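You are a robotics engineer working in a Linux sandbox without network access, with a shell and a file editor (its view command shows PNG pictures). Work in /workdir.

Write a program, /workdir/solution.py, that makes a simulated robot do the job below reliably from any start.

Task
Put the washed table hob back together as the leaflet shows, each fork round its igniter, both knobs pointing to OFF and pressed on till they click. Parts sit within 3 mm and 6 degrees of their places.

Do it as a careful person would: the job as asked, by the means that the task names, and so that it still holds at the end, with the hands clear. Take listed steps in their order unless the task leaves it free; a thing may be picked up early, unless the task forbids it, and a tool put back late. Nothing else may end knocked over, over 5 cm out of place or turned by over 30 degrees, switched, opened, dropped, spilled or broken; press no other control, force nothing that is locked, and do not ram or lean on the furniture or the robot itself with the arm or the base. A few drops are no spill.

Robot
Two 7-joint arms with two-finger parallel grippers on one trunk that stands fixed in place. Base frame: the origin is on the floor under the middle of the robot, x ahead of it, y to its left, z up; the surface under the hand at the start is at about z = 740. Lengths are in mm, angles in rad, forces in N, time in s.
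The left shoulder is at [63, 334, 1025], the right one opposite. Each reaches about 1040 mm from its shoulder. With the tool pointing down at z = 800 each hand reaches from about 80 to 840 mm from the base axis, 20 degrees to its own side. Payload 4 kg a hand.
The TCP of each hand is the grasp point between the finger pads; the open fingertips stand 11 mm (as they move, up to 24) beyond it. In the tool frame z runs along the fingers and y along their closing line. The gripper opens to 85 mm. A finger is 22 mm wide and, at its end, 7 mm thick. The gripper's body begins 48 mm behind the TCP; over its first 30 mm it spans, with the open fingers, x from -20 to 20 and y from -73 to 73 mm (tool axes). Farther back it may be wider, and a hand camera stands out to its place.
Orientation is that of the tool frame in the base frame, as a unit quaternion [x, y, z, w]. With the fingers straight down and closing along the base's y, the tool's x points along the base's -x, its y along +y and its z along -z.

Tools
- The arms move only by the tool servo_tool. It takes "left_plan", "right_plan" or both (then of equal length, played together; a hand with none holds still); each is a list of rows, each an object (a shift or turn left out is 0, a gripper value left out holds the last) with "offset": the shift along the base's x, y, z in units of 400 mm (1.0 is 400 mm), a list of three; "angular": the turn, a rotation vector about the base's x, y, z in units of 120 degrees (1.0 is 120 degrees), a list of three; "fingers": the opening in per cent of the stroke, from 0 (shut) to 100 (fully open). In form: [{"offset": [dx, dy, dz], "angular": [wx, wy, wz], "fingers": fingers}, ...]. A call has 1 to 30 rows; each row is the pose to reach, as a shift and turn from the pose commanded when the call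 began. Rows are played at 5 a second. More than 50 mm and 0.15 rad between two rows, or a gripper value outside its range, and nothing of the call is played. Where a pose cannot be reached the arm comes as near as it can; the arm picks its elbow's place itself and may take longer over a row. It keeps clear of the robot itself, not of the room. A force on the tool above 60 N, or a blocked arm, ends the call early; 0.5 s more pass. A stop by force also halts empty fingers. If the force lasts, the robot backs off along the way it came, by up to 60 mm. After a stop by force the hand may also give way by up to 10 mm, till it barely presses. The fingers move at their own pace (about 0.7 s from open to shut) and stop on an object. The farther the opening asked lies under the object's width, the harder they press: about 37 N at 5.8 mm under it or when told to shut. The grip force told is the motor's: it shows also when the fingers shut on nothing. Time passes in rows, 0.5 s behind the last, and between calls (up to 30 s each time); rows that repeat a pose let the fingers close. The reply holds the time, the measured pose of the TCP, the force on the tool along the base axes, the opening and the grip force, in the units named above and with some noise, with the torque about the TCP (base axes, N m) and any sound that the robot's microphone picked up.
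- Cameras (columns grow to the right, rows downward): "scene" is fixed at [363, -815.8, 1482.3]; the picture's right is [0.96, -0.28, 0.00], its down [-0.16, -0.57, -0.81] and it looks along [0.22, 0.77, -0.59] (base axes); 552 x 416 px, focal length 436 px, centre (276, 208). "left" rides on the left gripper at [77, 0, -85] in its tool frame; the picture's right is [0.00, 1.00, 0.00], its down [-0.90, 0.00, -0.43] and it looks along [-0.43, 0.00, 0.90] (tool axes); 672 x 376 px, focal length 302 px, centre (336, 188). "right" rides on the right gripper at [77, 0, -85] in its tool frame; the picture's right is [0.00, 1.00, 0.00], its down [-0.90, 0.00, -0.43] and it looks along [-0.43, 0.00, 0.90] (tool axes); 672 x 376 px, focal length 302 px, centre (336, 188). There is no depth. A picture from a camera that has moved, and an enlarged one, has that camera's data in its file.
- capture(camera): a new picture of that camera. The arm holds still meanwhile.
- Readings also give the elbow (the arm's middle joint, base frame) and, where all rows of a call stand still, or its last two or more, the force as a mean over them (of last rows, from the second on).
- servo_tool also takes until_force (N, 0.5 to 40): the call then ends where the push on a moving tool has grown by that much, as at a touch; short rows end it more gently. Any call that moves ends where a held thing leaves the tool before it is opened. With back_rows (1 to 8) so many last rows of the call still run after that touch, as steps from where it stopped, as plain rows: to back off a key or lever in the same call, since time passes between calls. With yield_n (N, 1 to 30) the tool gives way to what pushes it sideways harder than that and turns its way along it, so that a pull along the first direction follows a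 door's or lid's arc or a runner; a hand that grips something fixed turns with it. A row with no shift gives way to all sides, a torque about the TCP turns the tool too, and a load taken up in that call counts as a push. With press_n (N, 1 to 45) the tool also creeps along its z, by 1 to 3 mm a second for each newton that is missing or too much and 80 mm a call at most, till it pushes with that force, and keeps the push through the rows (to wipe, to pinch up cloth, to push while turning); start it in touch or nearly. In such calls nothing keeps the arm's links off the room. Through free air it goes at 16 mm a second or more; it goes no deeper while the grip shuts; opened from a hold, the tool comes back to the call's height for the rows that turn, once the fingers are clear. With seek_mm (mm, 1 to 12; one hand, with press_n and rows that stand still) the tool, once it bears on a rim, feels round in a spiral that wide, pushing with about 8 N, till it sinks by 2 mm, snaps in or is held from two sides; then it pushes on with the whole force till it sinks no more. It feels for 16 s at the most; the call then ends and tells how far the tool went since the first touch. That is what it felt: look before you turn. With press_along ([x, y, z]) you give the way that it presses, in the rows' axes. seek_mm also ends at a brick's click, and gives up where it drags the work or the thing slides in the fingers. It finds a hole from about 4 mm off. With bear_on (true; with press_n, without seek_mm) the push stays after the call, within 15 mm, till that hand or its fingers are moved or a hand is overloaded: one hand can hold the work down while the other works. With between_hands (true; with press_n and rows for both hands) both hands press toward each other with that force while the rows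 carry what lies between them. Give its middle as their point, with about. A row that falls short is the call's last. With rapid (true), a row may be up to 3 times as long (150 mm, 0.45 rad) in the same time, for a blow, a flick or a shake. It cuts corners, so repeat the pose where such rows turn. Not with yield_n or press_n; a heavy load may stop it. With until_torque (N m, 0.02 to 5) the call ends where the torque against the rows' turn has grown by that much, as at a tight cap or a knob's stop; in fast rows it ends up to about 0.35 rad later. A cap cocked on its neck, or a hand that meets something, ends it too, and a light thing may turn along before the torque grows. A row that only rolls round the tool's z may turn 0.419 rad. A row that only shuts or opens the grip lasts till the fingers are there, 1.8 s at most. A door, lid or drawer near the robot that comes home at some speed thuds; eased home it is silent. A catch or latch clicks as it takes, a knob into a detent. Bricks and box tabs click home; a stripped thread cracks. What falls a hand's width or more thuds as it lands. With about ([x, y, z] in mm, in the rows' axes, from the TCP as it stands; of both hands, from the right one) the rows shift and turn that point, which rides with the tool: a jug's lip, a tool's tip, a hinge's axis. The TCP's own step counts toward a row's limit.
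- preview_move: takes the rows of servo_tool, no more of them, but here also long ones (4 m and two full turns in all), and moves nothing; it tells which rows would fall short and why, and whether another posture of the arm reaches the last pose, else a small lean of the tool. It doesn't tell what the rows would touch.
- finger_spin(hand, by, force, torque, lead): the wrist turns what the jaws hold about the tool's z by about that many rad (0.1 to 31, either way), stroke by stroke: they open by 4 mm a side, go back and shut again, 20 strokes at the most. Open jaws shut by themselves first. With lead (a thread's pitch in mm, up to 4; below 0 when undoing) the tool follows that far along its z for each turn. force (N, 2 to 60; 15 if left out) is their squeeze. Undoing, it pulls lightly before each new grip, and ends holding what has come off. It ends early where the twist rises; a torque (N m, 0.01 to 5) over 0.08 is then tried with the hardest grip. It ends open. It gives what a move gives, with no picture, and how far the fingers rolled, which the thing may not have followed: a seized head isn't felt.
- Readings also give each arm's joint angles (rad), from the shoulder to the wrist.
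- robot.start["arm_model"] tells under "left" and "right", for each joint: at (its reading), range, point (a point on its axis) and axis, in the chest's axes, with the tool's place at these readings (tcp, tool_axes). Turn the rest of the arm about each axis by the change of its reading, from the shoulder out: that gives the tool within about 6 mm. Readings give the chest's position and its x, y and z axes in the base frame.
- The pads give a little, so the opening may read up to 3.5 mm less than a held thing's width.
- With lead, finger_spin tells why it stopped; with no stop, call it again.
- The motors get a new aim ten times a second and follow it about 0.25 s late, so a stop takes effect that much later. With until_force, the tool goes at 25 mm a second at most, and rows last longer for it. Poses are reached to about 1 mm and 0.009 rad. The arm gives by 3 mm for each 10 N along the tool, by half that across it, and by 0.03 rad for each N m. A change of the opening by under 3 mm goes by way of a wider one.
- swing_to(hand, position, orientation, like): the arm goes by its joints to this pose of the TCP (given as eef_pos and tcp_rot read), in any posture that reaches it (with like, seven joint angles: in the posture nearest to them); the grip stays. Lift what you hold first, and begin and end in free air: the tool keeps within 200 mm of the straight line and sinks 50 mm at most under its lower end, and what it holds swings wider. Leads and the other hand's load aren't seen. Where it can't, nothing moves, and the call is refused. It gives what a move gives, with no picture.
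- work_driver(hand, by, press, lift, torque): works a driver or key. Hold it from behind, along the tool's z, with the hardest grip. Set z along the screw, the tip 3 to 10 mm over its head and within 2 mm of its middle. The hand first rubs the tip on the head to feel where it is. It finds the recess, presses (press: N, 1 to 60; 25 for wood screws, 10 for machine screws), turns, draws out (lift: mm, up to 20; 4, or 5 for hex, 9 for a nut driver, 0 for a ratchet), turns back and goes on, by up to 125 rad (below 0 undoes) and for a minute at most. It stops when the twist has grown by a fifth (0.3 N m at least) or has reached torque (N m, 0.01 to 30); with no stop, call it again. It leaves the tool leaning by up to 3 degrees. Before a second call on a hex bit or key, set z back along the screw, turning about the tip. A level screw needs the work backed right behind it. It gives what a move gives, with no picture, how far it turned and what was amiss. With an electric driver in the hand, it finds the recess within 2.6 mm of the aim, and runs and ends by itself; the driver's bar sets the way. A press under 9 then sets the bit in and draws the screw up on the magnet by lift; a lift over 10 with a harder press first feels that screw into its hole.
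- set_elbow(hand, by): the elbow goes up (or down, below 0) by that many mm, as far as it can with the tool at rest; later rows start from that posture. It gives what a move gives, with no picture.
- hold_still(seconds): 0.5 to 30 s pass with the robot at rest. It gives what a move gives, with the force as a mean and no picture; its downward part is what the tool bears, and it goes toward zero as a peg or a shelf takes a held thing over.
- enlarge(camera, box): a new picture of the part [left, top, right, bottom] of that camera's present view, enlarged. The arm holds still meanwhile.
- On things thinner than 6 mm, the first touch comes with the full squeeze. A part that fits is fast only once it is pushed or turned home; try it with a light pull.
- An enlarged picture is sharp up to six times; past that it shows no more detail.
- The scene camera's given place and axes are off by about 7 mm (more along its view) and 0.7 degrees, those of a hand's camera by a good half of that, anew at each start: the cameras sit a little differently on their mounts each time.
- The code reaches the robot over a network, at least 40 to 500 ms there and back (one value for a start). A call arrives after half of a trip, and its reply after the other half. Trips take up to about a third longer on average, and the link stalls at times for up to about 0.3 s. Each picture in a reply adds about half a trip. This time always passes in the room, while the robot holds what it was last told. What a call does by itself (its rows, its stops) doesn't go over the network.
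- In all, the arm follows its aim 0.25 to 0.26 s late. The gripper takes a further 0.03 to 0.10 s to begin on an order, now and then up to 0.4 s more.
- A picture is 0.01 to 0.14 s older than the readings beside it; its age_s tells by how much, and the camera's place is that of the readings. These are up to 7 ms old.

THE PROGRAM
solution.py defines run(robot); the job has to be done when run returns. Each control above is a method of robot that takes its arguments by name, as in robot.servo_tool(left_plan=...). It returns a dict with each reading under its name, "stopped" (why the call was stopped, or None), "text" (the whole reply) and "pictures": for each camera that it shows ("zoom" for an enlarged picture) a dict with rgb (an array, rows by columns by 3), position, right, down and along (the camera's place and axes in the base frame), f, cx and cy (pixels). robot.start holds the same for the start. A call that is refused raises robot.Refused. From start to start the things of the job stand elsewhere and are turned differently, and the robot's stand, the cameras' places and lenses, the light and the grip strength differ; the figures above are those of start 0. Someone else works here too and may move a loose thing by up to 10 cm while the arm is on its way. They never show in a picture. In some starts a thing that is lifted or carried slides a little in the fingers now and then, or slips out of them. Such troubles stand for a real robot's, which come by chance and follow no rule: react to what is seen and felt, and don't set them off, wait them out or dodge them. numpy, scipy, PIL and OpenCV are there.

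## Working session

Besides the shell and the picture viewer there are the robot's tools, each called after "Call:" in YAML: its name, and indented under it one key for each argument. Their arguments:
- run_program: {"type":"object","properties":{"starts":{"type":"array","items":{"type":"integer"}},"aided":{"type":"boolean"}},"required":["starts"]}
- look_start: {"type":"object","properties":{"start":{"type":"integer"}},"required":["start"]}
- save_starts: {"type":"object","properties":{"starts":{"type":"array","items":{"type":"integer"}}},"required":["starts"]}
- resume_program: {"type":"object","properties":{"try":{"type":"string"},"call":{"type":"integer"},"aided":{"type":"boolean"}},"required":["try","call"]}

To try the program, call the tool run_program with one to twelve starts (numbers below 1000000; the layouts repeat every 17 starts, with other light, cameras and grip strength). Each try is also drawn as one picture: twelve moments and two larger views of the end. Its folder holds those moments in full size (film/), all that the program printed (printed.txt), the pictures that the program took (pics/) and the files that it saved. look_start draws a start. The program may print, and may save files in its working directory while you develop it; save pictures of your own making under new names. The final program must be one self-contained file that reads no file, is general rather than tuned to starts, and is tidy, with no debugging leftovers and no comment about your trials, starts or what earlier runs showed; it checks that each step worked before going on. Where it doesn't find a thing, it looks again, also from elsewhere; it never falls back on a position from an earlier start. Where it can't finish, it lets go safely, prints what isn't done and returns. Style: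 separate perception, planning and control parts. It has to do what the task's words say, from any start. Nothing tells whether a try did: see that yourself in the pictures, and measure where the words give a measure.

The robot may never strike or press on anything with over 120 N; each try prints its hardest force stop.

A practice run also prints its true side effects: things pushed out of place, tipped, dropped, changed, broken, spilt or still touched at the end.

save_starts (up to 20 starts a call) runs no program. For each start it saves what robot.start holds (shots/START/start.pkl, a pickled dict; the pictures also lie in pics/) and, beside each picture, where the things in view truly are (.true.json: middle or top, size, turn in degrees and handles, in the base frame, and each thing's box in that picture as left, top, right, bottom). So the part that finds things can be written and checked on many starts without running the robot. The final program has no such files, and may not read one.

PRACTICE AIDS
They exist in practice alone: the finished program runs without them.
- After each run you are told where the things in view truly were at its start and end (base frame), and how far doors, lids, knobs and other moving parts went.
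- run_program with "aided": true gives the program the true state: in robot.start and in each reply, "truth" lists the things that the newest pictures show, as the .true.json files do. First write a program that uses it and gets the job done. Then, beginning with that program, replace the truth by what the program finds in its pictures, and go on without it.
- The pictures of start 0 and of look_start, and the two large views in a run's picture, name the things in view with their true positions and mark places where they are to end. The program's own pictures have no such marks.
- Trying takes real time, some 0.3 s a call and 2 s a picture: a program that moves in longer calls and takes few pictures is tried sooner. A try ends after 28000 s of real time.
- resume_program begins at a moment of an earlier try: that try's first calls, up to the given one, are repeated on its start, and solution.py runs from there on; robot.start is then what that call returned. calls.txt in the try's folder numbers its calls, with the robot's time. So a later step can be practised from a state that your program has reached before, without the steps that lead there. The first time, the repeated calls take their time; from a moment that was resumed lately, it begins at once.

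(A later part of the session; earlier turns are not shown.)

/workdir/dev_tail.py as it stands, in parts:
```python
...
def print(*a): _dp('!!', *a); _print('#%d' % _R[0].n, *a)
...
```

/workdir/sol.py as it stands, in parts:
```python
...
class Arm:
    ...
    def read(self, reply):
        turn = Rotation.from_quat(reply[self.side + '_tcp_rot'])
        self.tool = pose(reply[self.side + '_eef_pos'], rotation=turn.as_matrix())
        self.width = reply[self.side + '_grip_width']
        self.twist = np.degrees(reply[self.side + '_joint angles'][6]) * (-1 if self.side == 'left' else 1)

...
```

```bash
cd /workdir && cat src/d_planning.py
```

```text
# ======================================================================================
# Planning: which arm takes a part in which grip, and the way through the air
# ======================================================================================

SHOULDERS = {'left': np.array([60.0, 330.0, 1025.0]), 'right': np.array([60.0, -330.0, 1025.0])}
UPPER_ARM, FOREARM, WRIST_TO_TCP = 421.0, 314.0, 309.5
REST_JOINTS = np.array([-27.0, 6, 0, 111, 0, 63, 0])     # of either arm when parked, with the elbow up

# By how much the fingers are wider than the part on their way to it, and away from it.
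TAKING_ROOM = {'pan': 8, 'head': 18, 'ring': 18, 'cover': 18, 'support': 22, 'knob': 18}
LEAVING_ROOM = {'pan': 5, 'head': 12, 'ring': 12, 'cover': 12, 'support': 14, 'knob': 12}
TIGHT_COST = 10.0           # of going down round a part with the fingers hardly wider than it
DETOUR_COST = 8.0           # of setting a part down on the way and taking it anew


def hand_pose(position, yaw=0.0, lean=0.0, roll=0.0):
    """The tool pointing down, with its camera toward `yaw` and its fingertips leaning that way by `lean`."""
    turn = Rotation.from_euler('ZYX', [yaw, -lean, roll], degrees=True)
    return pose(position, rotation=turn.as_matrix() * (1, -1, -1))


def bearing(side, position):
    offset = np.asarray(position) - SHOULDERS[side]
    return np.degrees(np.arctan2(offset[..., 1], offset[..., 0]))


def excess(value, limit, scale):
    return (np.maximum(value - limit, 0) / scale) ** 2


def posture_cost(side, tools, rise=50.0):
    """How awkward these tool poses, and those up to `rise` above them, are for the arm. Infinite out of reach."""
    fingers = tools[:, :3, 2]
    wrist = tools[:, :3, 3] - WRIST_TO_TCP * fingers - SHOULDERS[side]
    near, far = np.linalg.norm(wrist, axis=1), np.linalg.norm(wrist + (0, 0, rise), axis=1)
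    outward = wrist * (1, 1, 0) / np.linalg.norm(wrist[:, :2], axis=1, keepdims=True)
    sideways = np.cross((0, 0, 1), outward)
    opening = np.arccos(np.clip((UPPER_ARM ** 2 + near ** 2 - FOREARM ** 2) / (2 * UPPER_ARM * near), -1, 1))
    elevation = (np.arcsin(wrist[:, 2] / near) + opening)[:, None]
    forearm = (wrist - UPPER_ARM * (np.cos(elevation) * outward + np.sin(elevation) * (0, 0, 1))) / FOREARM
    hinge = np.cross(forearm, fingers)
    bend = np.degrees(np.arcsin(np.clip((hinge * sideways).sum(1), -1, 1)))
    last_joint = np.degrees(np.abs(np.arctan2((hinge * tools[:, :3, 0]).sum(1), -(hinge * tools[:, :3, 1]).sum(1))))
    yaw = np.degrees(np.arctan2(tools[:, 1, 0], tools[:, 0, 0]))
    twist = np.maximum(last_joint, np.abs(wrap(yaw - bearing(side, tools[:, :3, 3]))))
    fold = np.degrees(np.arccos(np.clip((forearm * fingers).sum(1), -1, 1)))
    aside = wrist[:, 1] * np.sign(SHOULDERS[side][1])
    strains = [(far, 695, 15, 727), (-near, -300, 25, -255),        # the arm is stretched, or folded
               (-bend, -18, 10, -3), (fold, 105, 6, 117),           # the wrist is straight, or folded
               (twist, 120, 25, 166),                               # the hand is turned far round
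               (aside, 330, 40, 430), (-aside, 480, 60, 630)]       # the arm points far outward, or across
    return (twist / 200) ** 2 + sum(np.where(value < limit, excess(value, easy, scale), np.inf)
                                    for value, easy, scale, limit in strains)


def hand_points(width):
    """Points on the underside of the fingers, the gripper's body and the camera, in the tool frame."""
    tip = fingertip_reach(width)
    points = [(x, side * (width / 2 + y), tip - up) for x in np.linspace(-11, 11, 5) for side in (-1, 1)
              for y, up in ((0, 0), (7, 0), (12, 15), (15, 30), (23, 40), (30, 48))]
    for x_span, y, z in (((-20, 20), 73, -48), ((-20, 20), 73, -78), ((-58, -35), 30, -73), ((62, 95), 18, -68)):
        points += itertools.product(np.linspace(*x_span, 4), np.linspace(-y, y, int(y / 5.5) + 1), [z])
    return np.array(points)


def underside_points(shape):
    """Points that fill the underside of a part, in its own frame."""
    radius = max(shape.radius, 40 if shape.kind == 'head' else 0)
    return np.vstack([circle(r, 0)[::3, :3] for r in np.linspace(radius, 5, int(radius / 15) + 1)])


def clearances(thing, points):
    """For each solid of a thing: how far beside it the points are, and how far above its top."""
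    for kind, frame, size in thing.shape.solids:
        x, y, z = np.moveaxis(transform(inverse(thing.place @ frame), points), -1, 0)
        spans = [(np.hypot(x, y), *size[:2])] if kind == 'tube' else [(x, *size[:2]), (y, *size[2:4])]
        yield np.sqrt(sum((value - np.clip(value, low, high)) ** 2 for value, low, high in spans)), z - size[-1]


def placed_points(tools, points):
    return np.einsum('nij,mj->nmi', tools[:, :3, :3], points) + tools[:, None, :3, 3]


def crowding_cost(tools, width, things):
    """How close the hand comes to the things when it is lowered to these poses. Infinite where it touches one."""
    points, cost = placed_points(tools, hand_points(width)), np.zeros(len(tools))
    for thing in things:
        if np.linalg.norm(tools[:, :2, 3] - thing.place[:2, 3], axis=1).min() < thing.shape.radius + 130:
            distances = [np.hypot(beside, np.maximum(above, 0)) for beside, above in clearances(thing, points)]
            room = np.min(distances, axis=(0, 2))
            cost += np.where(room < 1.5, np.inf, excess(-room, -14, 6))
    return cost


def lift_needed(tools, points, things, margin):
    """How far each tool pose has to rise for the points on it to pass over the table and the things."""
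    points = placed_points(tools, points)
    lift = TABLE_Z + margin - points[..., 2].min(1)
    for thing in things:
        for beside, above in clearances(thing, points):
            lift = np.maximum(lift, np.where(beside < margin, margin - above, -np.inf).max(1))
    return np.maximum(lift, 0)


@dataclass(eq=False)
class Grip:
    taking: np.ndarray      # the tool's pose in the part's frame as the fingers shut
    holding: np.ndarray     # and once the part hangs in them
    width: float            # the opening on the part
    cost: float


def rim_grip(side):
    """A pinch on a pan's sloping rim, with one fingertip set on the table. The pan swings till the pads lie flat."""
    def stance(tip, roll):
        return hand_pose(tip, -90 * side, 0, -roll * side) @ pose((0, 0, -fingertip_reach(0)))

    return Grip(stance((72, 0, 3), 22), stance((71.5, 0, 5.5), 36.5), 4.2, 0.0)


def grips(shape):
    """The ways to hold a part. The fingertips always stay above its underside."""
    def grip(point, yaw, width, lean, cost=0.0):
        pads = np.add(point, (0, 0, 4 + 11 * np.sin(np.radians(abs(lean)))))
        tool = hand_pose(pads, yaw, lean) @ pose((0, 0, 4 - fingertip_reach(width)))
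        return Grip(tool, tool, width, cost + (lean / 14) ** 2 * (2 if lean < 0 else 1))

    leans = (0, 5, 10, 15, 20)
    if shape is PAN:
        return [rim_grip(side) for side in (-1, 1)]
    if shape is SUPPORT:
        return [grip((48, 0, 42), 180, 6.6, lean) for lean in (*leans, 25, 30, 37, 45)]
    if shape is KNOB.reverse:
        return [grip((0, 0, 8), 0, 35.6, lean) for lean in (0, 25, 50)]
    if shape is KNOB:
        by_bar = [grip((0, 0, 14.5), yaw, 11.9, lean) for yaw in (0, 180) for lean in (-20, -10, *leans, 25, 30)]
        by_skirt = [grip((0, 0, 2), yaw, 35.6, lean, 25) for yaw in range(0, 360, 45) for lean in (0, 15)]
        return by_bar + by_skirt
    if shape.kind == 'head':
        by_rim = [grip((0, 0, 6), yaw + skew, 2 * shape.radius, lean, (skew / 40) ** 2)
                  for yaw in (0, 180) for skew in range(-45, 46, 15) for lean in (-10, *leans)]
        by_fork = [grip((20 - shape.radius / 2, 0, 6), yaw, 40 + shape.radius, lean, 25)
                   for yaw in (-90, 90) for lean in (0, 15)]
        return by_rim + by_fork
    return [grip((0, 0, 2 if shape.kind == 'ring' else 4), 0, 2 * shape.radius, lean) for lean in leans]


def drawn_back(shape, stance, width):
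    """A tool pose in the part's frame, drawn back between the fingers till they are just above the part."""
    way = np.array([0, 0, 1]) - stance[2, 1] * stance[:3, 1]
    depth = shape.height + 8 - transform(stance, (0, 0, fingertip_reach(width)))[2]
    return pose(way * depth / way[2]) @ stance


def stance_costs(side, shape, place, stances, openings, things):
    """The part's equivalent turns at a place, and the cost of each stance of the tool at each of them."""
    turns = np.array([place @ pose(yaw=yaw) for yaw in np.arange(0, 360, shape.period or 15)])
    tools, openings = np.concatenate([turns @ stance for stance in stances]), np.repeat(openings, len(turns))
    askew = tools[:, 2, 1] - np.repeat([stance[2, 1] for stance in stances], len(turns))
    cost = posture_cost(side, tools) + (askew / 0.15) ** 2
    beside = [thing for thing in things if thing.shape is not HOB or place[2, 3] < TABLE_Z + HOB_TOP - 4]
    for opening in np.unique(openings[np.isfinite(cost)]):
        usable = np.isfinite(cost) & (openings == opening)
        cost[usable] += crowding_cost(tools[usable], opening, beside)
    return turns, cost.reshape(len(stances), -1)


def differences(tools, other):
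    """How unlike another one each tool pose is, roughly in mm."""
    return (np.linalg.norm(tools[..., :3, 3] - other[:3, 3], axis=-1)
            + 40 * np.linalg.norm(tools[..., :3, :3] - other[:3, :3], axis=(-2, -1)))


@dataclass(eq=False)
class Transfer:
    side: str
    grip: Grip
    opening: float          # of the fingers on their way to the part
    start: np.ndarray       # the part's pose where it is taken, turned so that the grip applies
    end: np.ndarray         # and where it is set down
    cost: float

    @property
    def grasp(self):
        return self.start @ self.grip.taking

    def begins_like(self, other):
        return (self.side, self.opening) == (other.side, other.opening) and differences(self.grasp, other.grasp) < 30


def cost_of(transfer):
    return transfer.cost if transfer else np.inf


def free_spots(shape, things):
    """Some spots on the table, apart from each other, with room for the part and the fingers."""
    spots = np.mgrid[340:620:20, -260:640:20, TABLE_Z:TABLE_Z + 1].reshape(3, -1).T
    room = np.min([beside for thing in things for beside, _ in clearances(thing, spots)], axis=0) - shape.radius
    room = np.minimum(room, spots[:, 0] - 270 - shape.radius)
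    chosen = []
    for index in np.argsort(np.abs(spots[:, 1]) / 20 - np.minimum(room, 45)):
        if room[index] > 12 and all(np.linalg.norm(spots[index] - spot) > 90 for spot in chosen):
            chosen.append(spots[index])
    yaws = np.arange(0, shape.period, 45) if shape.period > 45 else [0]
    return [pose(spot, yaw) for spot in chosen[:10] for yaw in yaws]


def spot_for(side, shape, stance, opening, things, near):
    """The best pose on the table for a part that the tool holds in this stance, or None."""
    best, least = None, np.inf
    for spot in free_spots(shape, things):
        turns, costs = stance_costs(side, shape, spot, [stance], [opening], things)
        if costs.min() + apart(spot, near) / 150 < least:
            best, least = turns[costs.argmin()], costs.min() + apart(spot, near) / 150
    return best


class Planner:
    def __init__(self):
        self.failed = []    # transfers that went wrong; others are tried first

    def taking_costs(self, side, shape, start, openings, things, hovering):
        """The part's equivalent turns where it lies, and the cost of taking it in each grip at each of them."""
        turns, costs = stance_costs(side, shape, start, [grip.taking for grip in grips(shape)], openings, things)
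        if shape is PAN:
            raised = pose((0, 0, 25)) @ start
            costs += stance_costs(side, shape, raised, [grip.holding for grip in grips(shape)], openings, things)[1]
        tools = np.array([turns @ grip.taking for grip in grips(shape)])
        for failed in self.failed:
            costs += 3 * (failed.side == side) * (differences(tools, failed.grasp) < 25)
        if hovering:
            costs += np.minimum(differences(tools, hovering.grasp) / 15, 1.5) if hovering.side == side else 1.5
        return turns, costs

    def direct(self, shape, start, end, things, hovering=None):
        """The best transfer in one grip, or None. `hovering` is a transfer for which an arm already waits."""
        choices, transfers = grips(shape), []
        widths, stances = np.array([grip.width for grip in choices]), [grip.holding for grip in choices]
        for room, tightness in ((TAKING_ROOM[shape.kind], 0), (7, TIGHT_COST)):
            openings = np.minimum(widths + room, 85)
            for side in SHOULDERS:
                ends, setting = stance_costs(side, shape, end, stances, widths + LEAVING_ROOM[shape.kind], things)
                starts, taking = self.taking_costs(side, shape, start, openings, things, hovering)
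                transfers += [Transfer(side, grip, opening, starts[first.argmin()], ends[last.argmin()],
                                       first.min() + last.min() + grip.cost + tightness)
                              for grip, opening, first, last in zip(choices, openings, taking, setting)]
            best = min(transfers, key=cost_of)
            if best.cost < TIGHT_COST:
                break
        return best if np.isfinite(best.cost) else None

    def route(self, shape, start, end, things, hovering=None):
        """The next transfer: straight to the end, or to a spot from which it goes better; with no end, to any spot.

        Gives the transfer, or None, and whether it leads to the end.
        """
        best = None if end is None else self.direct(shape, start, end, things, hovering)
        total, last = cost_of(best), True
        for spot in free_spots(shape, things) if total > DETOUR_COST else ():
            onward = apart(start, spot) / 150 if end is None else cost_of(self.direct(shape, spot, end, things))
            rest = DETOUR_COST + onward
            first = self.direct(shape, start, spot, things, hovering) if rest < total else None
            if cost_of(first) + rest < total:
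                best, total, last = first, first.cost + rest, False
        return best, last


def rest_pose(side):
    outward = np.sign(SHOULDERS[side][1])
    return hand_pose((350, 480 * outward, 990), 25 * outward)


def offering_pose(side, grip):
    """Where a hand holds out a part sideways, for the other hand to take. The two share the grip's lean."""
    outward = np.sign(SHOULDERS[side][1])
    return hand_pose((520, 0, 980), (180 - tilt(grip.holding)) / 2 * outward, 0, -90 * outward)


def taking_over(shape, place, tool):
    """The grip round a part's body, and the pose for it, opposite to a hand at `tool` with the fingers crosswise."""
    crosswise = hand_pose(place[:3, 3], np.degrees(np.arctan2(-tool[1, 2], -tool[0, 2])), 90)
    choices = [(grip, place @ pose(yaw=yaw) @ grip.holding)
               for grip in grips(shape) if grip.width > shape.radius for yaw in np.arange(0, 360, shape.period or 5)]
    return min(choices, key=lambda choice: gap(choice[1], crosswise)[1] + 180 - tilt(choice[0].holding))


def polar(side, tool, twist_near=0.0):
    """A tool pose as bearing and distance from the shoulder, height, yaw against that bearing, lean and roll."""
    yaw, pitch, roll = Rotation.from_matrix(tool[:3, :3] * (1, -1, -1)).as_euler('ZYX', degrees=True)
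    azimuth = bearing(side, tool[:3, 3])
    distance = np.linalg.norm((tool[:3, 3] - SHOULDERS[side])[:2])
    return np.array([azimuth, distance, tool[2, 3], twist_near + wrap(yaw - azimuth - twist_near), -pitch, roll])


def from_polar(side, azimuth, distance, z, twist, lean, roll):
    position = SHOULDERS[side] * (1, 1, 0) + distance * direction(azimuth) + (0, 0, z)
    return hand_pose(position, azimuth + twist, lean, roll)


def air_path(side, start, twist, goal, points, things, floor, step):
    """Tool poses, one for each row, that lead over the things to the goal. `points` stay above `floor` on the way."""
    course = np.linspace(polar(side, start, twist), polar(side, goal), 41)
    tools = np.array([from_polar(side, *stop) for stop in course])
    from_ends = np.minimum(*(np.linalg.norm(tools[:, :2, 3] - end[:2, 3], axis=1) for end in (start, goal)))
    under_floor = floor - placed_points(tools, points)[..., 2].min(1)
    lift = np.maximum(lift_needed(tools, points, things, 12), under_floor - excess(-from_ends, -40, 4))
    lift = ndimage.maximum_filter1d(lift + np.minimum(from_ends / 4, 10) * (lift > 0), 3)
    heights = course[:, 2] + lift
    heights = np.minimum(np.maximum.accumulate(heights), np.maximum.accumulate(heights[::-1])[::-1])
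    return paced(side, np.vstack([course[0], np.c_[course[:, :2], heights, course[:, 3:]], course[-1]]), step)


def paced(side, course, step):
    """Tool poses along a course in polar form, at most a row's shift and turn apart, and closer at the ends."""
    tools = np.array([from_polar(side, *stop) for stop in course])
    turns = Rotation.from_matrix(tools[1:, :3, :3] @ tools[:-1, :3, :3].transpose(0, 2, 1)).magnitude()
    shifts = np.linalg.norm(np.diff(tools[:, :3, 3], axis=0) * (1, 1, 1.6), axis=1)
    effort = np.r_[0, np.cumsum(np.maximum(shifts / step, turns / 0.135) + 1e-6)]
    marks = np.cumsum(np.r_[0.5, np.ones(int(effort[-1])), 0.5])
    stops = np.array([np.interp(marks / marks[-1] * effort[-1], effort, column) for column in course.T]).T
    return [from_polar(side, *stop) for stop in stops]
```

```bash
cd /workdir && cat src/e_control.py
```

```text
# ======================================================================================
# Control: an arm with its gripper and camera, and the handling of one part
# ======================================================================================

class Trouble(Exception):
    """A step did not go as it should."""


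class Arm:
    def __init__(self, robot, side, both):
        self.robot, self.side = robot, side
        self.both = both                # the two arms by their sides
        self.clicked = False            # whether a click was heard since this was last reset
        self.parked = False
        self.read(robot.start)
        self.aim = self.tool            # the commanded pose, from which the rows of a call count
        self.offsets = []               # of the camera's stated place against the hand's
        self.correction = np.eye(4)     # how the camera really sits on its mount
        self.views = [self.view(robot.start['pictures'][side])]     # kept till the camera is calibrated
        self.table = table_colour(self.views[0])

    def listen(self, reply):
        self.clicked |= any(sound in str(reply.get('heard')) for sound in ('snap', 'click'))
        return reply

    def read(self, reply):
        turn = Rotation.from_quat(reply[self.side + '_tcp_rot'])
        self.tool = pose(reply[self.side + '_eef_pos'], rotation=turn.as_matrix())
        self.width = reply[self.side + '_grip_width']
        self.twist = np.degrees(reply[self.side + '_joint angles'][6]) * (-1 if self.side == 'left' else 1)

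    def view(self, picture):
        tool = camera_pose(picture) @ inverse(CAMERA_MOUNT)
        self.offsets.append((tool - self.tool)[:3, 3])
        return View(picture, pose(-np.median(self.offsets, axis=0)) @ tool, self.width, self.correction)

    def look(self):
        return self.view(self.listen(self.robot.capture(camera=self.side))['pictures'][self.side])

    def call(self, tools, width=None, **options):
        """Plays these tool poses, one to a row. Gives the reason if the call was stopped."""
        motions = [motion(self.aim, tool) for tool in tools]
        rows = [{'offset': (step[:3] / 400).tolist(), 'angular': (step[3:] / 120).tolist()} for step in motions]
        if width is not None:
            rows[0]['fingers'] = float(np.clip(width / 0.85, 0, 100))
        self.parked = False
        try:
            reply = self.listen(self.robot.servo_tool(**{self.side + '_plan': rows}, **options))
        except self.robot.Refused as refusal:
            raise Trouble(f'a move was refused ({refusal})')
        self.read(reply)
        stopped = reply['stopped']
        for arm in self.both.values() if stopped else ():   # a stop makes both arms keep the poses that they are in
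            arm.read(reply)
            arm.aim = arm.tool
        allowed = (3, 1) if 'out of reach' in reply['text'] else (10, 4)
        if not stopped and np.any(gap(self.tool, tools[-1]) > allowed):
            stopped = 'the arm does not reach its pose'
        self.aim = self.tool if stopped or 'press_n' in options else tools[-1]
        return stopped

    def play(self, tools, width=None):
        """Plays any number of poses through free air, and comes to rest at the last."""
        tools = [*tools, tools[-1]]
        while tools:
            rows = list(itertools.takewhile(lambda tool: gap(self.aim, tool)[1] < 165, tools[:30]))
            stopped = self.call(rows, width)
            if stopped:
                raise Trouble(stopped)
            tools = tools[len(rows):]

    def unwind(self):
        """Swings to the rest pose in the posture for which the moves are planned. That also sets the aim anew."""
        rest = rest_pose(self.side)
        for _ in range(3):
            with contextlib.suppress(self.robot.Refused):
                self.read(self.robot.swing_to(hand=self.side, position=rest[:3, 3].tolist(),
                                              orientation=Rotation.from_matrix(rest[:3, :3]).as_quat().tolist(),
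                                              like=np.radians(REST_JOINTS).tolist()))
                self.aim = self.tool
                return

    def move(self, *goals, step=30.0, width=None):
        """Goes straight through these poses."""
        legs = zip((self.aim, *goals), goals)
        self.play([tool for start, goal in legs for tool in straight(start, goal, step)], width)

    def drop_to(self, goal):
        """Goes level till it is over a pose, and then down to it."""
        self.move(pose((0, 0, max(self.aim[2, 3] - goal[2, 3], 0))) @ goal, goal)

    def rise(self, height, step=25.0):
        self.move(pose((0, 0, height)) @ self.aim, step=step)

    def travel(self, goal, things, load=None, width=None):
        """Goes to a pose over all things. `load` are points on a held part, in the tool frame."""
        if tilt(self.tool) < 115:       # with the hand held sideways, a low path would bring the elbow onto the table
            self.move(rest_pose(self.side))
        points = np.vstack([hand_points(self.width), hand_points(width or self.width) if load is None else load])
        step = 46 if load is None else 36
        self.play(air_path(self.side, self.aim, self.twist, goal, points, things, TABLE_Z + 72, step), width)

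    def feel(self, goal, force, step):
        """Goes slowly toward a pose and stops at a touch."""
        step = max(step, gap(self.aim, goal)[0] / 28)
        stopped = self.call(straight(self.aim, goal, step) + [goal], until_force=force)
        if stopped and 'force' not in stopped:
            raise Trouble(stopped)

    def seek(self, force):
        """Feels round for the hole that the held part has just missed, and pushes it in."""
        self.call([self.aim] * 3, press_n=force, seek_mm=4, press_along=[0, 0, -1])


class Hold:
    """An arm's hold on one part, from gripping it to letting it go. `things` are all the others."""

    def __init__(self, arm, shape, grip, things):
        self.arm, self.shape, self.grip, self.things = arm, shape, grip, things
        self.held = inverse(grip.holding)       # the part's pose in the tool frame
        self.lifted = False

    @property
    def place(self):
        return self.arm.tool @ self.held

    @property
    def load(self):
        """Points on the part's underside, in the tool frame."""
        return transform(self.held, underside_points(self.shape))

    def check_grip(self):
        if self.arm.width < 1 or abs(self.arm.width - self.grip.width) > 3.5:
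            raise Trouble(f'the fingers are {self.arm.width:.1f} mm apart instead of {self.grip.width:.1f}')

    def take(self, place):
        """Grips the part at this place and lifts it a little."""
        arm, grip = self.arm, self.grip
        arm.drop_to(place @ drawn_back(self.shape, grip.taking, grip.width))
        arm.feel(place @ grip.taking, 3.5, 3)
        if (arm.tool - place @ grip.taking)[2, 3] > 3.5:
            raise Trouble('the fingers met something on the way down')
        arm.call([arm.aim] * 2, 0)
        self.check_grip()
        self.lifted = True
        arm.move(pose((0, 0, 25)) @ place @ grip.holding, step=10)
        self.check_grip()

    def carry(self, end):
        """Carries the part to where the camera sees both it and the place where it is to end."""
        goal = end @ inverse(self.held)
        hover = pose((0 if self.shape in (PAN, SUPPORT) else -28) * direction(heading(goal))) @ goal
        points = np.vstack([self.load, hand_points(self.arm.width)])
        lift = lift_needed(np.array([goal, hover]), points, self.things, 12)
        self.arm.travel(pose((0, 0, max(*lift, 26))) @ hover, self.things, self.load)
        self.check_grip()

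    def watch(self):
        """Takes a picture, and notes from it how the part lies in the fingers."""
        view = self.arm.look()
        fit = fit_held(view, self.shape, view.tool @ self.held)
        if quality(fit) < 0.55:
            raise Trouble('it cannot be made out in the fingers')
        self.held = inverse(view.tool) @ fit.place
        return view

    def lower(self, end, push, slack=1.5):
        """Lowers the part onto a place till it bears there. Gives how far short of it that was."""
        arm, goal = self.arm, end @ inverse(self.held)
        if not np.isfinite(posture_cost(arm.side, goal[None], 15)[0]):
            raise Trouble('it has slid too far in the fingers')
        if arm.tool[2, 3] < goal[2, 3] + 15:
            arm.rise(max(goal[2, 3] + 16 - arm.aim[2, 3], 5))
        arm.drop_to(pose((0, 0, 16)) @ goal)
        arm.feel(pose((0, 0, -slack - 0.3 * push)) @ goal, push, 2)
        self.check_grip()
        short, pressing = (arm.tool - goal)[2, 3], (arm.tool - arm.aim)[2, 3]
        if pressing > 0.7:
            arm.call([pose((0, 0, pressing)) @ arm.aim])
        return short

    def centre(self, seat):
        """Shifts the part, which bears on its seat, to the middle of its play."""
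        for _ in range(2):
            if apart(self.place, seat) > 0.8:
                self.arm.call([pose(np.r_[(seat - self.place)[:2, 3], 0.3]) @ self.arm.aim])

    def let_go(self):
        """Opens, and draws the fingers away from the part."""
        arm, stance = self.arm, self.grip.holding
        arm.call([arm.aim] * 2, max(arm.width, self.grip.width - 1) + LEAVING_ROOM[self.shape.kind])
        clear = arm.aim @ inverse(stance) @ drawn_back(self.shape, stance, self.grip.width)
        arm.move(clear, pose((0, 0, 32)) @ clear, step=20)

    def turn_over(self):
        """Passes the part to the other arm, which takes it from beneath. From then on this is that arm's hold."""
        giver, reverse = self.arm, self.shape.reverse
        taker = next(arm for arm in giver.both.values() if arm is not giver)
        giver.travel(rest_pose(giver.side), self.things, self.load)
        giver.move(offering_pose(giver.side, self.grip))
        self.watch()
        half_turn = nudged(np.eye(4), np.r_[0, 0, reverse.height, 180, 0, 0])
        grip, goal = taking_over(reverse, self.place @ half_turn, giver.tool)
        empty = taker
        try:
            taker.move(goal @ pose((0, 0, -90)), goal @ pose((0, 0, -35)), width=grip.width + TAKING_ROOM[reverse.kind])
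            taker.feel(goal, 4, 3)
            taker.call([taker.aim] * 2, 0)
            if abs(taker.width - grip.width) > 3.5:
                raise Trouble('the other hand did not get hold of it')
            self.arm, self.shape, self.grip, self.held, empty = taker, reverse, grip, inverse(grip.holding), giver
        finally:
            empty.call([empty.aim] * 2, 85)
            empty.move(empty.aim @ pose((0, 0, -60)), rest_pose(empty.side))

    def set_down(self):
        """Sets the part down on a free spot of the table."""
        opening = self.grip.width + LEAVING_ROOM[self.shape.kind]
        for stance in (inverse(self.held), self.grip.holding):
            spot = spot_for(self.arm.side, self.shape, stance, opening, self.things, self.place)
            if spot is not None:
                self.held = inverse(stance)
                with contextlib.suppress(Trouble):
                    self.arm.rise(25)
                self.carry(spot)
                self.lower(spot, 4, slack=8)
                self.held = inverse(self.arm.tool) @ spot
                return
        raise Trouble('there is no free spot for it')

    def put_aside(self):
        """Gets rid of the part after a trouble: onto a free spot of the table, or else onto what is beneath it."""
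        try:
            if self.lifted and self.arm.width >= 1:
                self.set_down()
        except Trouble as trouble:
            print(f'{self.shape.name}: {trouble}')
            if self.arm.width >= 1:
                self.arm.feel(pose((0, 0, TABLE_Z - 5 - self.place[2, 3])) @ self.arm.aim, 4, 3)
```

```bash
cd /workdir && cat src/f_job.py; cat dev_tail.py; cat flip_tail.py
```

```text
# ======================================================================================
# The job: keeping track of the things, and the steps of the leaflet
# ======================================================================================

def camera_at(eye, yaw, lean):
    """The tool pose that brings the hand camera to a point."""
    return hand_pose(eye, yaw, lean) @ pose(-CAMERA_MOUNT[:3, 3])


# Arms and tool poses for views of the whole table. The first four are always taken.
OVERVIEWS = [('left', camera_at((560, 380, 1160), 0, 0)), ('left', camera_at((620, 380, 1160), 0, 28)),
             ('right', camera_at((560, -180, 1160), 0, 0)), ('right', camera_at((620, -180, 1160), 0, 28)),
             ('left', camera_at((620, 130, 1160), 0, 28)), ('left', camera_at((560, 100, 1130), 0, 0)),
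             ('left', camera_at((620, 540, 1130), 0, 20)), ('right', camera_at((620, -50, 1130), 0, 28))]
# Views of one spot: how far the camera is short of it and to its side, its height, and the tool's turn and lean.
NEAR_LOOKS = [(0, 0, 1080, 0, 25), (-100, 0, 1070, 0, 0), (100, 0, 1070, 0, 38), (-100, 0, 1070, 90, 0),
              (-100, 0, 1070, -90, 0)]
CALIBRATION_LOOKS = [(120, 0, 1040, 0, 35), (210, 80, 1010, 100, 0), (210, -80, 1010, -100, 0), (200, 0, 960, 0, 10)]


class Workplace:
    """The two arms, and what they have seen of the hob and the parts."""

    def __init__(self, robot, shapes):
        self.arms = {}
        self.arms.update((side, Arm(robot, side, self.arms)) for side in SHOULDERS)
        self.parts = [Thing(shape) for shape in shapes]
        self.hob = []

    def things(self, but=None):
        return [thing for thing in self.hob + self.parts if thing.place is not None and thing is not but]

    def use(self, side):
        """Gives an arm, with the other one out of its way."""
        for arm in self.arms.values():
            if arm.side != side:
                self.park(arm)
        return self.arms[side]

    def park(self, arm):
        if not arm.parked:
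            self.go(arm, rest_pose(arm.side))
            arm.unwind()
            arm.parked = True

    def park_both(self):
        for side in ('right', 'left'):
            self.park(self.arms[side])

    def go(self, arm, goal):
        """Takes an empty hand to a pose that need not be met exactly."""
        try:
            arm.travel(goal, self.things(), width=85)
        except Trouble as trouble:
            print(f'{arm.side} arm: {trouble}')

    def look_from(self, side, tool):
        self.go(self.use(side), tool)
        return self.arms[side].look()

    def loose_sightings(self, arm, view):
        """The parts on the table in a view, without the pictures of them on the leaflet behind the hob."""
        def on_table(place):
            x, y, _ = transform(inverse(hob), place[:3, 3])
            return not (-150 < x < 95 and abs(y) < 200) and not (abs(y) < 250 and place[0, 3] > hob[0, 3] + 170)

        hob, fixed = self.hob[0].place, [thing for thing in self.things() if thing.fixed]
        shapes = dict.fromkeys(part.shape for part in self.parts)
        return [fit for fit in find_parts(view, arm.table, shapes, fixed) if on_table(fit.place)]

    def assign(self, sightings):
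        """Gives each part whose place is not known the best spot that no other part claims."""
        for part in self.parts:
            if part.place is None:
                part.place = best_spot([fit for fit in sightings if fit.shape is part.shape and all(
                    apart(fit.place, other.place) > 25 for other in self.things() if not other.fixed)])

    def survey(self):
        """Finds the hob and the parts, and how each camera sits on its mount."""
        self.park_both()
        for number, (side, tool) in enumerate(OVERVIEWS):
            if number < 4 or not self.hob:
                view = self.look_from(side, tool)
                self.arms[side].views.append(view)
                found = None if self.hob else find_hob(view)
                if found is not None:
                    self.hob = hob_things(found)
        if not self.hob:
            raise Trouble('the hob was not found')
        self.assign([fit for arm in self.arms.values() for view in arm.views
                     for fit in self.loose_sightings(arm, view)])
        for side in ('right', 'left'):
            self.calibrate(self.arms[side])
        for part in self.parts:
            if part.place is None:
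                self.search(part)

    def calibrate(self, arm):
        """Calibrates an arm's camera on near views of the hob, and checks in them which way round the hob stands."""
        x, y, _ = self.hob[0].place[:3, 3]
        y = y + 100 if arm.side == 'left' else min(y - 100, 0)
        for shift in (0, -50, 50):
            yaw = bearing(arm.side, (x - 120, y + shift, 0))
            for back, aside, z, turn, lean in CALIBRATION_LOOKS:
                tool = camera_at((x - back, y + shift + aside, z), yaw + turn, lean)
                arm.views.append(self.look_from(arm.side, tool))
            correction = calibrate(arm.views, self.things())
            if correction is not None:
                hob = self.hob[0].place
                half_turn = moved_about(hob, np.r_[0, 0, 0, 0, 0, 180])
                self.hob = hob_things(likeliest_shift(arm.views, self.hob[1:3], [np.eye(4), half_turn]) @ hob)
                arm.correction, arm.views = correction, []
                return
        raise Trouble(f'the {arm.side} camera could not be calibrated')

    def near_looks(self, point):
        """Arms and tool poses that give good views of a point; those of the arm that is not parked first."""
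        looks = []
        for side in sorted(SHOULDERS, key=lambda side: self.arms[side].parked):
            for back, aside, z, turn, lean in NEAR_LOOKS:
                yaw = bearing(side, point) + turn
                tool = camera_at(np.r_[point[:2], z] - back * direction(yaw) + aside * direction(yaw + 90), yaw, lean)
                if posture_cost(side, tool[None], 0)[0] < 8:
                    looks.append((side, tool))
        return looks

    def follow_hob(self):
        """Looks whether the hob still stands where it did. If it was moved, so was all that is seated on it."""
        hob, fixed = self.hob[0].place, [thing for thing in self.things() if thing.fixed]
        views = [self.look_from(*look) for look in self.near_looks(hob[:3, 3])[:3]]
        shifts = [found @ inverse(hob) for found in map(find_hob, views)
                  if found is not None and np.any(gap(found, hob) > (2.5, 1))]
        if shifts:
            shift = likeliest_shift(views, fixed, [np.eye(4), *shifts])
            for thing in fixed:
                thing.place = shift @ thing.place

    def look_for(self, part, near):
        """Looks for a part round the place where it was last, on and off the table; then over the whole table."""
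        part.place, views = None, {}
        looks = [] if near is None else self.near_looks(near[:3, 3])[:4]
        for number, (side, tool) in enumerate(looks + OVERVIEWS):
            view = self.look_from(side, tool)
            self.assign(self.loose_sightings(self.arms[side], view))
            views = dict([*views.items(), (view, self.arms[side].table)][-2:])
            if part.place is None and 0 < number < len(looks):
                fit = find_fallen(views, part.shape, near[:3, 3], self.things())
                part.place = fit and settled(fit.place)
            if part.place is not None:
                return True
        return False

    def search(self, part):
        """Finds a part anew: as it last lay, or else the other way up."""
        shape, near = part.shape, part.place
        for side in shape.sides:
            part.shape = side
            if self.look_for(part, near):
                return
        part.shape, part.place = shape, near
        raise Trouble(f'the {shape.name} was not found')


@dataclass
class Step:
    """A step of the leaflet, done once for each burner."""
    kind: str
    bases: tuple            # the kinds of things that it is centred on; it rests on or against the last
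    height: float           # of its underside above the table when seated
    turn: float             # its heading against the hob's; None where that is free
    play: float             # how far it may seem turned from that heading
    rise: float             # how far its rim may seem to stand above where it belongs
    push: float             # the force at which setting it down ends

    def shape(self, size):
        sized = {'head': HEADS, 'ring': RINGS, 'cover': COVERS}
        return sized[self.kind][size] if self.kind in sized else next(s for s in PART_SHAPES if s.kind == self.kind)


LEAFLET = [Step('pan', ('burner',), 50, None, None, 2.9, 4),
           Step('head', ('burner',), 57, 180, 8.0, 4.5, 4),     # a fork beside the igniter is 14 degrees off
           Step('ring', ('burner', 'head'), 76, None, None, 2.2, 4),
           Step('cover', ('burner', 'ring'), 81, None, None, 2.4, 4),
           Step('support', ('burner', 'pan'), 50, 45, 4.5, 4.0, 5),
           Step('knob', ('spindle',), 52, 0, 5.0, 5.0, 16)]
MOST_GOES = 50              # at parts and at reviews, before the job is given up


def misfits(shape, place, seat, step):
    """How far a part is off its seat sideways, in heading, upward and downward, as shares of what may be."""
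    turn = 0 if step.turn is None else wrap(heading(place) - heading(seat), shape.period) / step.play
    above, rim = (place - seat)[2, 3], np.radians(tilt(place)) * shape.radius
    return np.array([apart(place, seat) / 2.6, abs(turn), (above + rim) / step.rise, -above / 3.5])


class Assembly:
    def __init__(self, robot):
        self.site = Workplace(robot, [step.shape(size) for step in LEAFLET for size in BURNER_AT])
        self.planner = Planner()
        self.seated = {}        # (kind, size) -> the thing that is in its place on the hob
        self.shaken = False     # whether something went wrong since the seated parts were last looked over

    def seat_pose(self, step, size):
        middle = np.mean([self.seated[kind, size].place[:2, 3] for kind in step.bases], axis=0)
        return pose(np.r_[middle, TABLE_Z + step.height], heading(self.site.hob[0].place) + (step.turn or 0))

    def in_place(self, part, step, size):
        return not part.shape.overturned and misfits(part.shape, part.place, self.seat_pose(step, size), step).max() < 1

    def confirm(self, arm, part):
        """Tells whether a picture shows the part about where it is thought to be, and notes its exact place."""
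        view, others = arm.look(), [thing for thing in self.site.things(part) if thing.fixed]
        reach, freedom = (12, LYING) if lies_flat(part.place) else (5, PROPPED)
        fit = likelier_side(view, arm.table, part.shape, part.place, reach, others, freedom)
        unmoved = quality(fit) > 0.62 and apart(fit.place, part.place) < 3
        if fit.cover > 0.4 and (unmoved or quality(fit) > 0.72 and looks_like(view, fit.shape, fit.place, arm.table)):
            part.shape, part.place = fit.shape, fit.place
            return True
        return False

    def approach(self, part, seat):
        """Brings a hand over the part and confirms its place from there.

        Gives the transfer, and whether it ends at the seat.
        """
        hovering = None
        for _ in range(5):
            end = None if part.shape.overturned else seat
            transfer, last = self.planner.route(part.shape, part.place, end, self.site.things(part), hovering)
            if transfer is None:
                raise Trouble('no grip takes it to its place')
            arm = self.site.use(transfer.side)
            if hovering and transfer.begins_like(hovering):
                return transfer, last
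            over = pose((0, 0, part.shape.height + 38)) @ transfer.grasp
            try:
                arm.travel(over, self.site.things(), width=transfer.opening)
            except Trouble:
                self.planner.failed.append(transfer)
                raise
            hovering = transfer if self.confirm(arm, part) else None
            if not hovering:
                self.site.search(part)
        raise Trouble('its place could not be confirmed')

    def sight_base(self, view, step, size, part):
        """Measures anew the thing that the part is to rest on."""
        base = self.seated[step.bases[-1], size]
        fit = locate(view, base.shape, base.place, 3, [*self.site.things(base), part], turned=False)
        if quality(fit) < 0.45 and fit.cover > 0.4:
            raise Trouble(f'the {base.shape.name} is not where it was')
        if quality(fit) > 0.72 and fit.cover > 0.25:
            base.place = pose((fit.place - base.place)[:3, 3] / 2) @ base.place

    def seat(self, hold, end, step, size):
        """Lowers the held part into its place, and corrects it till a picture shows it there or a knob clicks."""
        arm, shape, planned = hold.arm, hold.shape, end @ hold.grip.holding
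        view = hold.watch()
        self.sight_base(view, step, size, Thing(shape, hold.place))
        for go in range(4):
            arm.clicked = False
            yaw = heading(planned @ hold.held if step.turn is None else end)
            short = hold.lower(pose(self.seat_pose(step, size)[:3, 3], yaw), step.push)
            if shape is KNOB and not arm.clicked:
                arm.seek(22)
            elif shape not in (KNOB, PAN) and go and short > 2.5:
                arm.seek(8)
            if shape is KNOB and arm.clicked:
                return
            hold.watch()
            if shape is not KNOB and self.in_place(hold, step, size):
                hold.centre(self.seat_pose(step, size))
                return
        raise Trouble('it does not go into its place')

    def inspect(self, views, part, step, size):
        """Tells whether the part sits in its place. Where the views don't show it there, it is searched for."""
        shape, seat, others = part.shape, self.seat_pose(step, size), self.site.things(part)
        start = pose(np.r_[part.place[:2, 3], seat[2, 3]], heading(part.place))
        level = locate(views[0], shape, start, 6, others, turned=shape is not SUPPORT)
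        free = refine(views, shape, level.place, LOOSE, others)
        off = np.r_[misfits(shape, level.place, seat, step)[:2], misfits(shape, free.place, seat, step)[2:]]
        if quality(level) > 0.6 and off.max() < 1:
            part.place = level.place
            return True
        self.shaken = True
        self.site.search(part)
        return self.in_place(part, step, size)

    def bring(self, part, step, size):
        """Moves the part to its seat, or else to a spot on the table. Tells whether it is seated."""
        transfer, last = self.approach(part, step and self.seat_pose(step, size))
        hold = Hold(self.site.arms[transfer.side], part.shape, transfer.grip, self.site.things(part))
        try:
            hold.take(transfer.start)
            if part.shape.overturned:
                hold.turn_over()
                hold.set_down()
            elif last:
                hold.carry(transfer.end)
                self.seat(hold, transfer.end, step, size)
            else:
                hold.carry(transfer.end)
                hold.watch()
                hold.lower(transfer.end, 4, slack=4)
        except Trouble:
            self.planner.failed.append(transfer)
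            hold.put_aside()
            raise
        finally:
            part.shape, part.place = hold.shape, settled(hold.place)
            hold.let_go()
        return last and self.inspect([hold.arm.look()], part, step, size)

    def attempt(self, part, step=None, size=None):
        """One go at a part: toward its seat in a step, or with none out of the way. After a trouble, finds it again."""
        try:
            part.fixed = self.bring(part, step, size)
        except Trouble as trouble:
            print(f'{part.shape.name}: {trouble}')
            self.shaken = True
            self.site.park_both()
            self.site.search(part)
            part.fixed = step is not None and step.kind != 'knob' and self.in_place(part, step, size)
        if part.fixed:
            self.seated[step.kind, size] = part

    def review(self):
        """Looks over the topmost parts. One that is out of place counts as loose again, and so do those after it."""
        count = len(self.seated)
        if self.shaken:
            self.site.follow_hob()
        for base, size in itertools.product(('burner', 'spindle'), BURNER_AT):
            stack = [step for step in LEAFLET if step.bases[0] == base and (step.kind, size) in self.seated]
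            looks = self.site.near_looks(self.seated[base, size].place[:3, 3])[:2] if stack else []
            views, sound = [self.site.look_from(*look) for look in looks], True
            for step in stack:
                if sound and not any(step.kind in other.bases for other in stack):
                    sound = self.inspect(views, self.seated[step.kind, size], step, size)
                if not sound:
                    self.seated.pop((step.kind, size)).fixed = False
        self.shaken = len(self.seated) < count

    def choose(self):
        """The part, the step and the burner that are due next: within a step, those of the easiest pairing."""
        def effort(part, size):
            seat = self.seat_pose(step, size)
            transfer = self.planner.direct(part.shape, part.place, seat, self.site.things(part))
            return min(cost_of(transfer), 30) + apart(part.place, seat) / 200

        step = next(step for step in LEAFLET if any((step.kind, size) not in self.seated for size in BURNER_AT))
        sizes = [size for size in BURNER_AT if (step.kind, size) not in self.seated]
        loose = [part for part in self.site.parts if not part.fixed and part.shape.kind == step.kind]
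        pairings = [list(zip(parts, sizes)) for parts in itertools.permutations(loose)
                    if all(part.shape is step.shape(size) for part, size in zip(parts, sizes))]
        part, size = min(pairings, key=lambda pairs: sum(effort(*pair) for pair in pairs))[0]
        return part, step, size

    def assemble(self):
        """Follows the leaflet. Parts that have come to lie askew or overturned are first set right, topmost first."""
        self.site.survey()
        self.seated = dict(zip(itertools.product(('burner', 'spindle'), BURNER_AT), self.site.hob[1:]))
        for _ in range(MOST_GOES):
            loose = [part for part in self.site.parts if not part.fixed]
            strays = [part for part in loose if part.shape.overturned or not lies_flat(part.place)]
            if strays:
                self.attempt(max(strays, key=lambda part: part.place[2, 3] + part.shape.height))
            elif loose and not self.shaken:
                self.attempt(*self.choose())
            else:
                self.review()
                if all(part.fixed for part in self.site.parts):
                    return
        raise Trouble('too much went wrong')


def run(robot):
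    assembly = Assembly(robot)
    try:
        assembly.assemble()
    except Trouble as trouble:
        print(f'Stopped: {trouble}.')
    assembly.site.park_both()
    undone = [part.shape.name for part in assembly.site.parts if not part.fixed]
    print('Not done: ' + ', '.join(undone) if undone else 'The hob is put together.')


# ---------------- development only
import pickle as _pk, time as _tm, traceback as _tb
_LOG = []
_TXT = []
_print = print
def _dp(*a): _TXT.append(' '.join(str(x) for x in a))
def print(*a): _dp('!!', *a); _print('#%d' % _R[0].n, *a)
class _Rec:
    def __init__(s, r): s._r = r; s.start = r.start; s.Refused = r.Refused; s.n = 0; s.t = 0; s.last = dict(r.start)
    def __getattr__(s, name):
        f = getattr(s._r, name)
        def g(**kw):
            r = f(**kw); s.n += 1; s.t = r.get('clock', s.t); s.last.update(r)
            rec = {k: v for k, v in r.items() if k not in ('pictures', 'text')}
            if 'pictures' in r and r['pictures']:
                rec['pictures'] = {c: dict(p, rgb=cv2.imencode('.png', p['rgb'])[1]) for c, p in r['pictures'].items()}
            _LOG.append(('call', s.n, name, kw, rec))
            opts = {k: v for k, v in kw.items() if not k.endswith('_plan')}
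            if (r.get('heard') or (r['stopped'] and 'until_force' not in opts) or 'press_n' in opts):
                _dp('     call', s.n, opts, 'stopped:', str(r['stopped'])[:160], 'heard:', r.get('heard'))
            return r
        return g
def _pp(p):
    return 'None' if p is None else '(%.1f %.1f %.1f h%.1f t%.1f)' % (*p[:3, 3], heading(p), tilt(p))
_R = [None]; _depth = [0]; _show = [False]; _ctx = ['']
def _wrapf(name):
    f = globals()[name]
    def g(view, shape, place, *a, **k):
        _depth[0] += 1
        try: r = f(view, shape, place, *a, **k)
        finally: _depth[0] -= 1
        if _depth[0] == 0 and _show[0]:
            if name == 'refine': view = view[0]
            view.n = getattr(view, 'n', _R[0].n)
            d = (r.place - place)[:3, 3]; ax = view.tool[:3, :3] if name == 'fit_held' else np.eye(3)
            rv = Rotation.from_matrix(r.place[:3, :3] @ place[:3, :3].T).as_rotvec(degrees=True)
            _dp('   #%d %-10s %-8s %-17s q%.2f c%.2f d[%.1f %.1f %.1f] r[%.1f %.1f %.1f] %s' % (_R[0].n, _ctx[0], name, shape.name, quality(r), r.cover, *(d @ ax), *(rv @ ax), _pp(r.place)))
            oth = k.get('others', a[1] if name != 'fit_held' and len(a) > 1 else ())
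            _LOG.append(('fit', view.n, name, shape.name, place, r.place, r.score, view.tool, view.width, inverse(view.stated) @ view.camera, [(o.shape.name, o.place) for o in oth], _ctx[0], r.cover))
        return r
    globals()[name] = g
for _n in ('locate', 'fit_held', 'refine'): _wrapf(_n)
def _quiet(obj, name):
    f = getattr(obj, name)
    def g(*a, **k):
        old = _show[0]; _show[0] = False
        try: return f(*a, **k)
        finally: _show[0] = old
    setattr(obj, name, g)
_quiet(Workplace, 'survey'); _quiet(Workplace, 'search')
def _after(obj, name, fn=None):
    f = getattr(obj, name)
    def g(*a, **k):
        old = _ctx[0]; _ctx[0] = name
        try: r = f(*a, **k)
        finally: _ctx[0] = old
        if fn: fn(r, *a, **k)
        return r
    setattr(obj, name, g)
def _tr(r, job, part, seat):
    t, last = r; a = polar(t.side, t.grasp); b = polar(t.side, t.end @ t.grip.holding)
    _dp('%.0fs %s %s last=%s cost %.1f lean %.0f from az%.0f d%.0f tw%.0f to az%.0f d%.0f tw%.0f' % (_R[0].t, part.shape.name, t.side, last, t.cost, a[4], a[0], a[1], a[3], b[0], b[1], b[3]))
def _F(arm): return _R[0].last[arm.side + '_force']
_after(Assembly, 'approach', _tr)
for _n in ('confirm', 'sight_base'): _after(Assembly, _n)
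_after(Hold, 'watch')
_after(Hold, 'take', lambda r, h, p: _dp('   #%d took w%.1f F%s' % (_R[0].n, h.arm.width, _F(h.arm))))
_after(Hold, 'lower', lambda r, h, end, *a, **k: _dp('   #%d lower short %.1f off %s F%s' % (_R[0].n, r, (h.place - end)[:2, 3].round(1), _F(h.arm))))
_after(Assembly, 'inspect', lambda r, job, arm, part, step, size: (_dp if r else print)('   => inspect', part.shape.name, r))
_after(Assembly, 'review', lambda r, job: _dp('%.0fs review done' % _R[0].t))
_after(Workplace, 'search', lambda r, job, part, *a: print('   search', part.shape.name, _pp(part.place)))
_after(Workplace, 'calibrate', lambda r, job, arm: _dp('%.0fs calib' % _R[0].t, arm.side, arm.correction[:3, 3].round(1), Rotation.from_matrix(arm.correction[:3, :3]).as_rotvec(degrees=True).round(2), _pp(job.hob[0].place)))
_look = Arm.look
def _look2(arm):
    v = _look(arm); v.n = _R[0].n; _LOG.append(('view', v.n, arm.side, v.tool, v.width, arm.correction, arm.table)); return v
Arm.look = _look2
_ff = find_fallen
def find_fallen(views, shape, near, others):
    r = _ff(views, shape, near, others)
    _LOG.append(('fallen', [v.n for v in views], shape.name, near, [(o.shape.name, o.place) for o in others], r and (r.place, quality(r))))
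    _dp('      fallen', [v.n for v in views], r and 'q%.2f c%.2f %s' % (quality(r), r.cover, _pp(r.place))); return r
_mis = misfits
def misfits(shape, place, seat, step, *a):
    r = _mis(shape, place, seat, step, *a); _dp('      misfit', _ctx[0], r.round(2)); _LOG.append(('mis', _R[0].n, shape.name, _ctx[0], r, place, seat)); return r
_run = run
def run(robot):
    _LOG.clear(); _TXT.clear(); _R[0] = _Rec(robot); _show[0] = True; t0 = _tm.time()
    _LOG.append(('start', {k: v for k, v in robot.start.items() if k != 'pictures'}, {c: dict(p, rgb=cv2.imencode('.png', p['rgb'])[1]) for c, p in robot.start['pictures'].items()}))
    try: _run(_R[0])
    except Exception: print(_tb.format_exc())
    finally:
        _pk.dump(_LOG, open('log.pkl', 'wb')); print('robot %.0fs real %.0fs' % (_R[0].t, _tm.time() - t0))
        open('dev.txt', 'w').write('\n'.join(_TXT) + '\n')

_survey = Workplace.survey; _J = []
_init = Assembly.__init__
def _init2(job, robot): _init(job, robot); _J[:] = [job]
Assembly.__init__ = _init2
def _flip(job, part):
    site = job.site; shape = part.shape
    transfer, last = job.approach(part, None)
    hold = Hold(site.arms[transfer.side], part.shape, transfer.grip, site.things(part))
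    t0 = _R[0].t
    try:
        hold.take(transfer.start); hold.turn_over()
    except Trouble as e: print('turn_over', e)
    print('FLIPPED', part.shape.name, transfer.side, 'grip w%.1f' % transfer.grip.width, '->', hold.arm.side, 'w%.1f' % hold.arm.width, '%.0fs' % (_R[0].t - t0))
    hold.put_aside(); part.place = settled(hold.place); hold.let_go()
    site.park_both()
def _survey2(site):
    _survey(site)
    k = int(abs(site.hob[0].place[0, 3]) / 7) % 2
    for i in (2 + k, 5 - k, 6 + k, 10): _flip(_J[0], site.parts[i])
Workplace.survey = _survey2
```

```bash
cd /workdir && grep -n PART_SHAPES src/* sol.py; cat > undef.py <<'E'
import symtable, builtins, sys, ast
src = open(sys.argv[1] if len(sys.argv) > 1 else 'sol.py').read()
top = symtable.symtable(src, 'sol.py', 'exec')
defined = {s.get_name() for s in top.get_symbols() if s.is_assigned() or s.is_imported() or s.is_namespace()} | set(dir(builtins))
def walk(t):
    for s in t.get_symbols():
        if s.is_global() and s.is_referenced() and s.get_name() not in defined: print('undefined', s.get_name(), 'in', t.get_name(), t.get_lineno())
    for c in t.get_children(): walk(c)
walk(top)
tree = ast.parse(src)
stored = {n.attr for n in ast.walk(tree) if isinstance(n, ast.Attribute) and isinstance(n.ctx, ast.Store)}
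stored |= {n.name for n in ast.walk(tree) if isinstance(n, ast.FunctionDef)}
for c in ast.walk(tree):
    if isinstance(c, ast.ClassDef):
        for n in c.body:
            if isinstance(n, ast.AnnAssign): stored.add(n.target.id)
            if isinstance(n, ast.Assign): stored |= {t.id for t in n.targets}
used = {n.attr for n in ast.walk(tree) if isinstance(n, ast.Attribute) and isinstance(n.ctx, ast.Load)}
print(sorted(used - stored))
E
python3 undef.py; cat unused.py | head -40; diff <(cat src/[a-z]_*.py) sol.py && echo same
```

```text
src/f_job.py:177:        return sized[self.kind][size] if self.kind in sized else next(s for s in PART_SHAPES if s.kind == self.kind)
sol.py:1475:        return sized[self.kind][size] if self.kind in sized else next(s for s in PART_SHAPES if s.kind == self.kind)
undefined PART_SHAPES in shape 1473
['BORDER_CONSTANT', 'BORDER_REPLICATE', 'CV_32F', 'GaussianBlur', 'INTER_LINEAR', 'Refused', 'Sobel', 'T', 'abs', 'accumulate', 'add', 'any', 'append', 'arange', 'arccos', 'arcsin', 'arctan2', 'argmax', 'argmin', 'argsort', 'argwhere', 'array', 'as_euler', 'as_matrix', 'as_quat', 'as_rotvec', 'asarray', 'broadcast_to', 'c_', 'capture', 'clip', 'concatenate', 'convexHull', 'cos', 'cross', 'cumsum', 'default_rng', 'degrees', 'diff', 'dilate', 'einsum', 'erode', 'exp', 'fillConvexPoly', 'filter2D', 'float32', 'from_euler', 'from_matrix', 'from_quat', 'from_rotvec', 'fromkeys', 'full', 'fun', 'geomspace', 'get', 'hstack', 'hypot', 'imag', 'indices', 'inf', 'insert', 'int32', 'interp', 'isfinite', 'items', 'join', 'linalg', 'linspace', 'log', 'magnitude', 'max', 'maximum', 'maximum_filter1d', 'mean', 'median', 'mgrid', 'min', 'minimum', 'moveaxis', 'multiply', 'ndarray', 'norm', 'normal', 'ones', 'ones_like', 'permutations', 'pi', 'pop', 'product',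 'ptp', 'r_', 'radians', 'random', 'ravel', 'real', 'remap', 'repeat', 'reshape', 'servo_tool', 'sign', 'sin', 'solve', 'sort', 'sqrt', 'sum', 'suppress', 'svd', 'swing_to', 'takewhile', 'tile', 'tolist', 'transpose', 'uint8', 'unique', 'update', 'values', 'vstack', 'where', 'x', 'zeros']
import ast,collections,re
s=open('sol.py').read(); t=ast.parse(s)
names=collections.Counter(re.findall(r'[A-Za-z_]\w*',re.sub(r'""".*?"""|#[^\n]*','',s,flags=re.S)))
print([n for n,c in names.items() if c==1 and re.search(r'(def |class |^\s*|, |import |self\.)'+n+r'\b( =|\(|:|,|$)',s,re.M)])
for f in ast.walk(t):
    if isinstance(f,ast.FunctionDef):
        st={n.id for n in ast.walk(f) if isinstance(n,ast.Name) and isinstance(n.ctx,ast.Store)}|{a.arg for a in f.args.args}
        ld={n.id for n in ast.walk(f) if isinstance(n,ast.Name) and isinstance(n.ctx,ast.Load)}
        if st-ld-{'_','self'}: print(f.name,st-ld)
same
```

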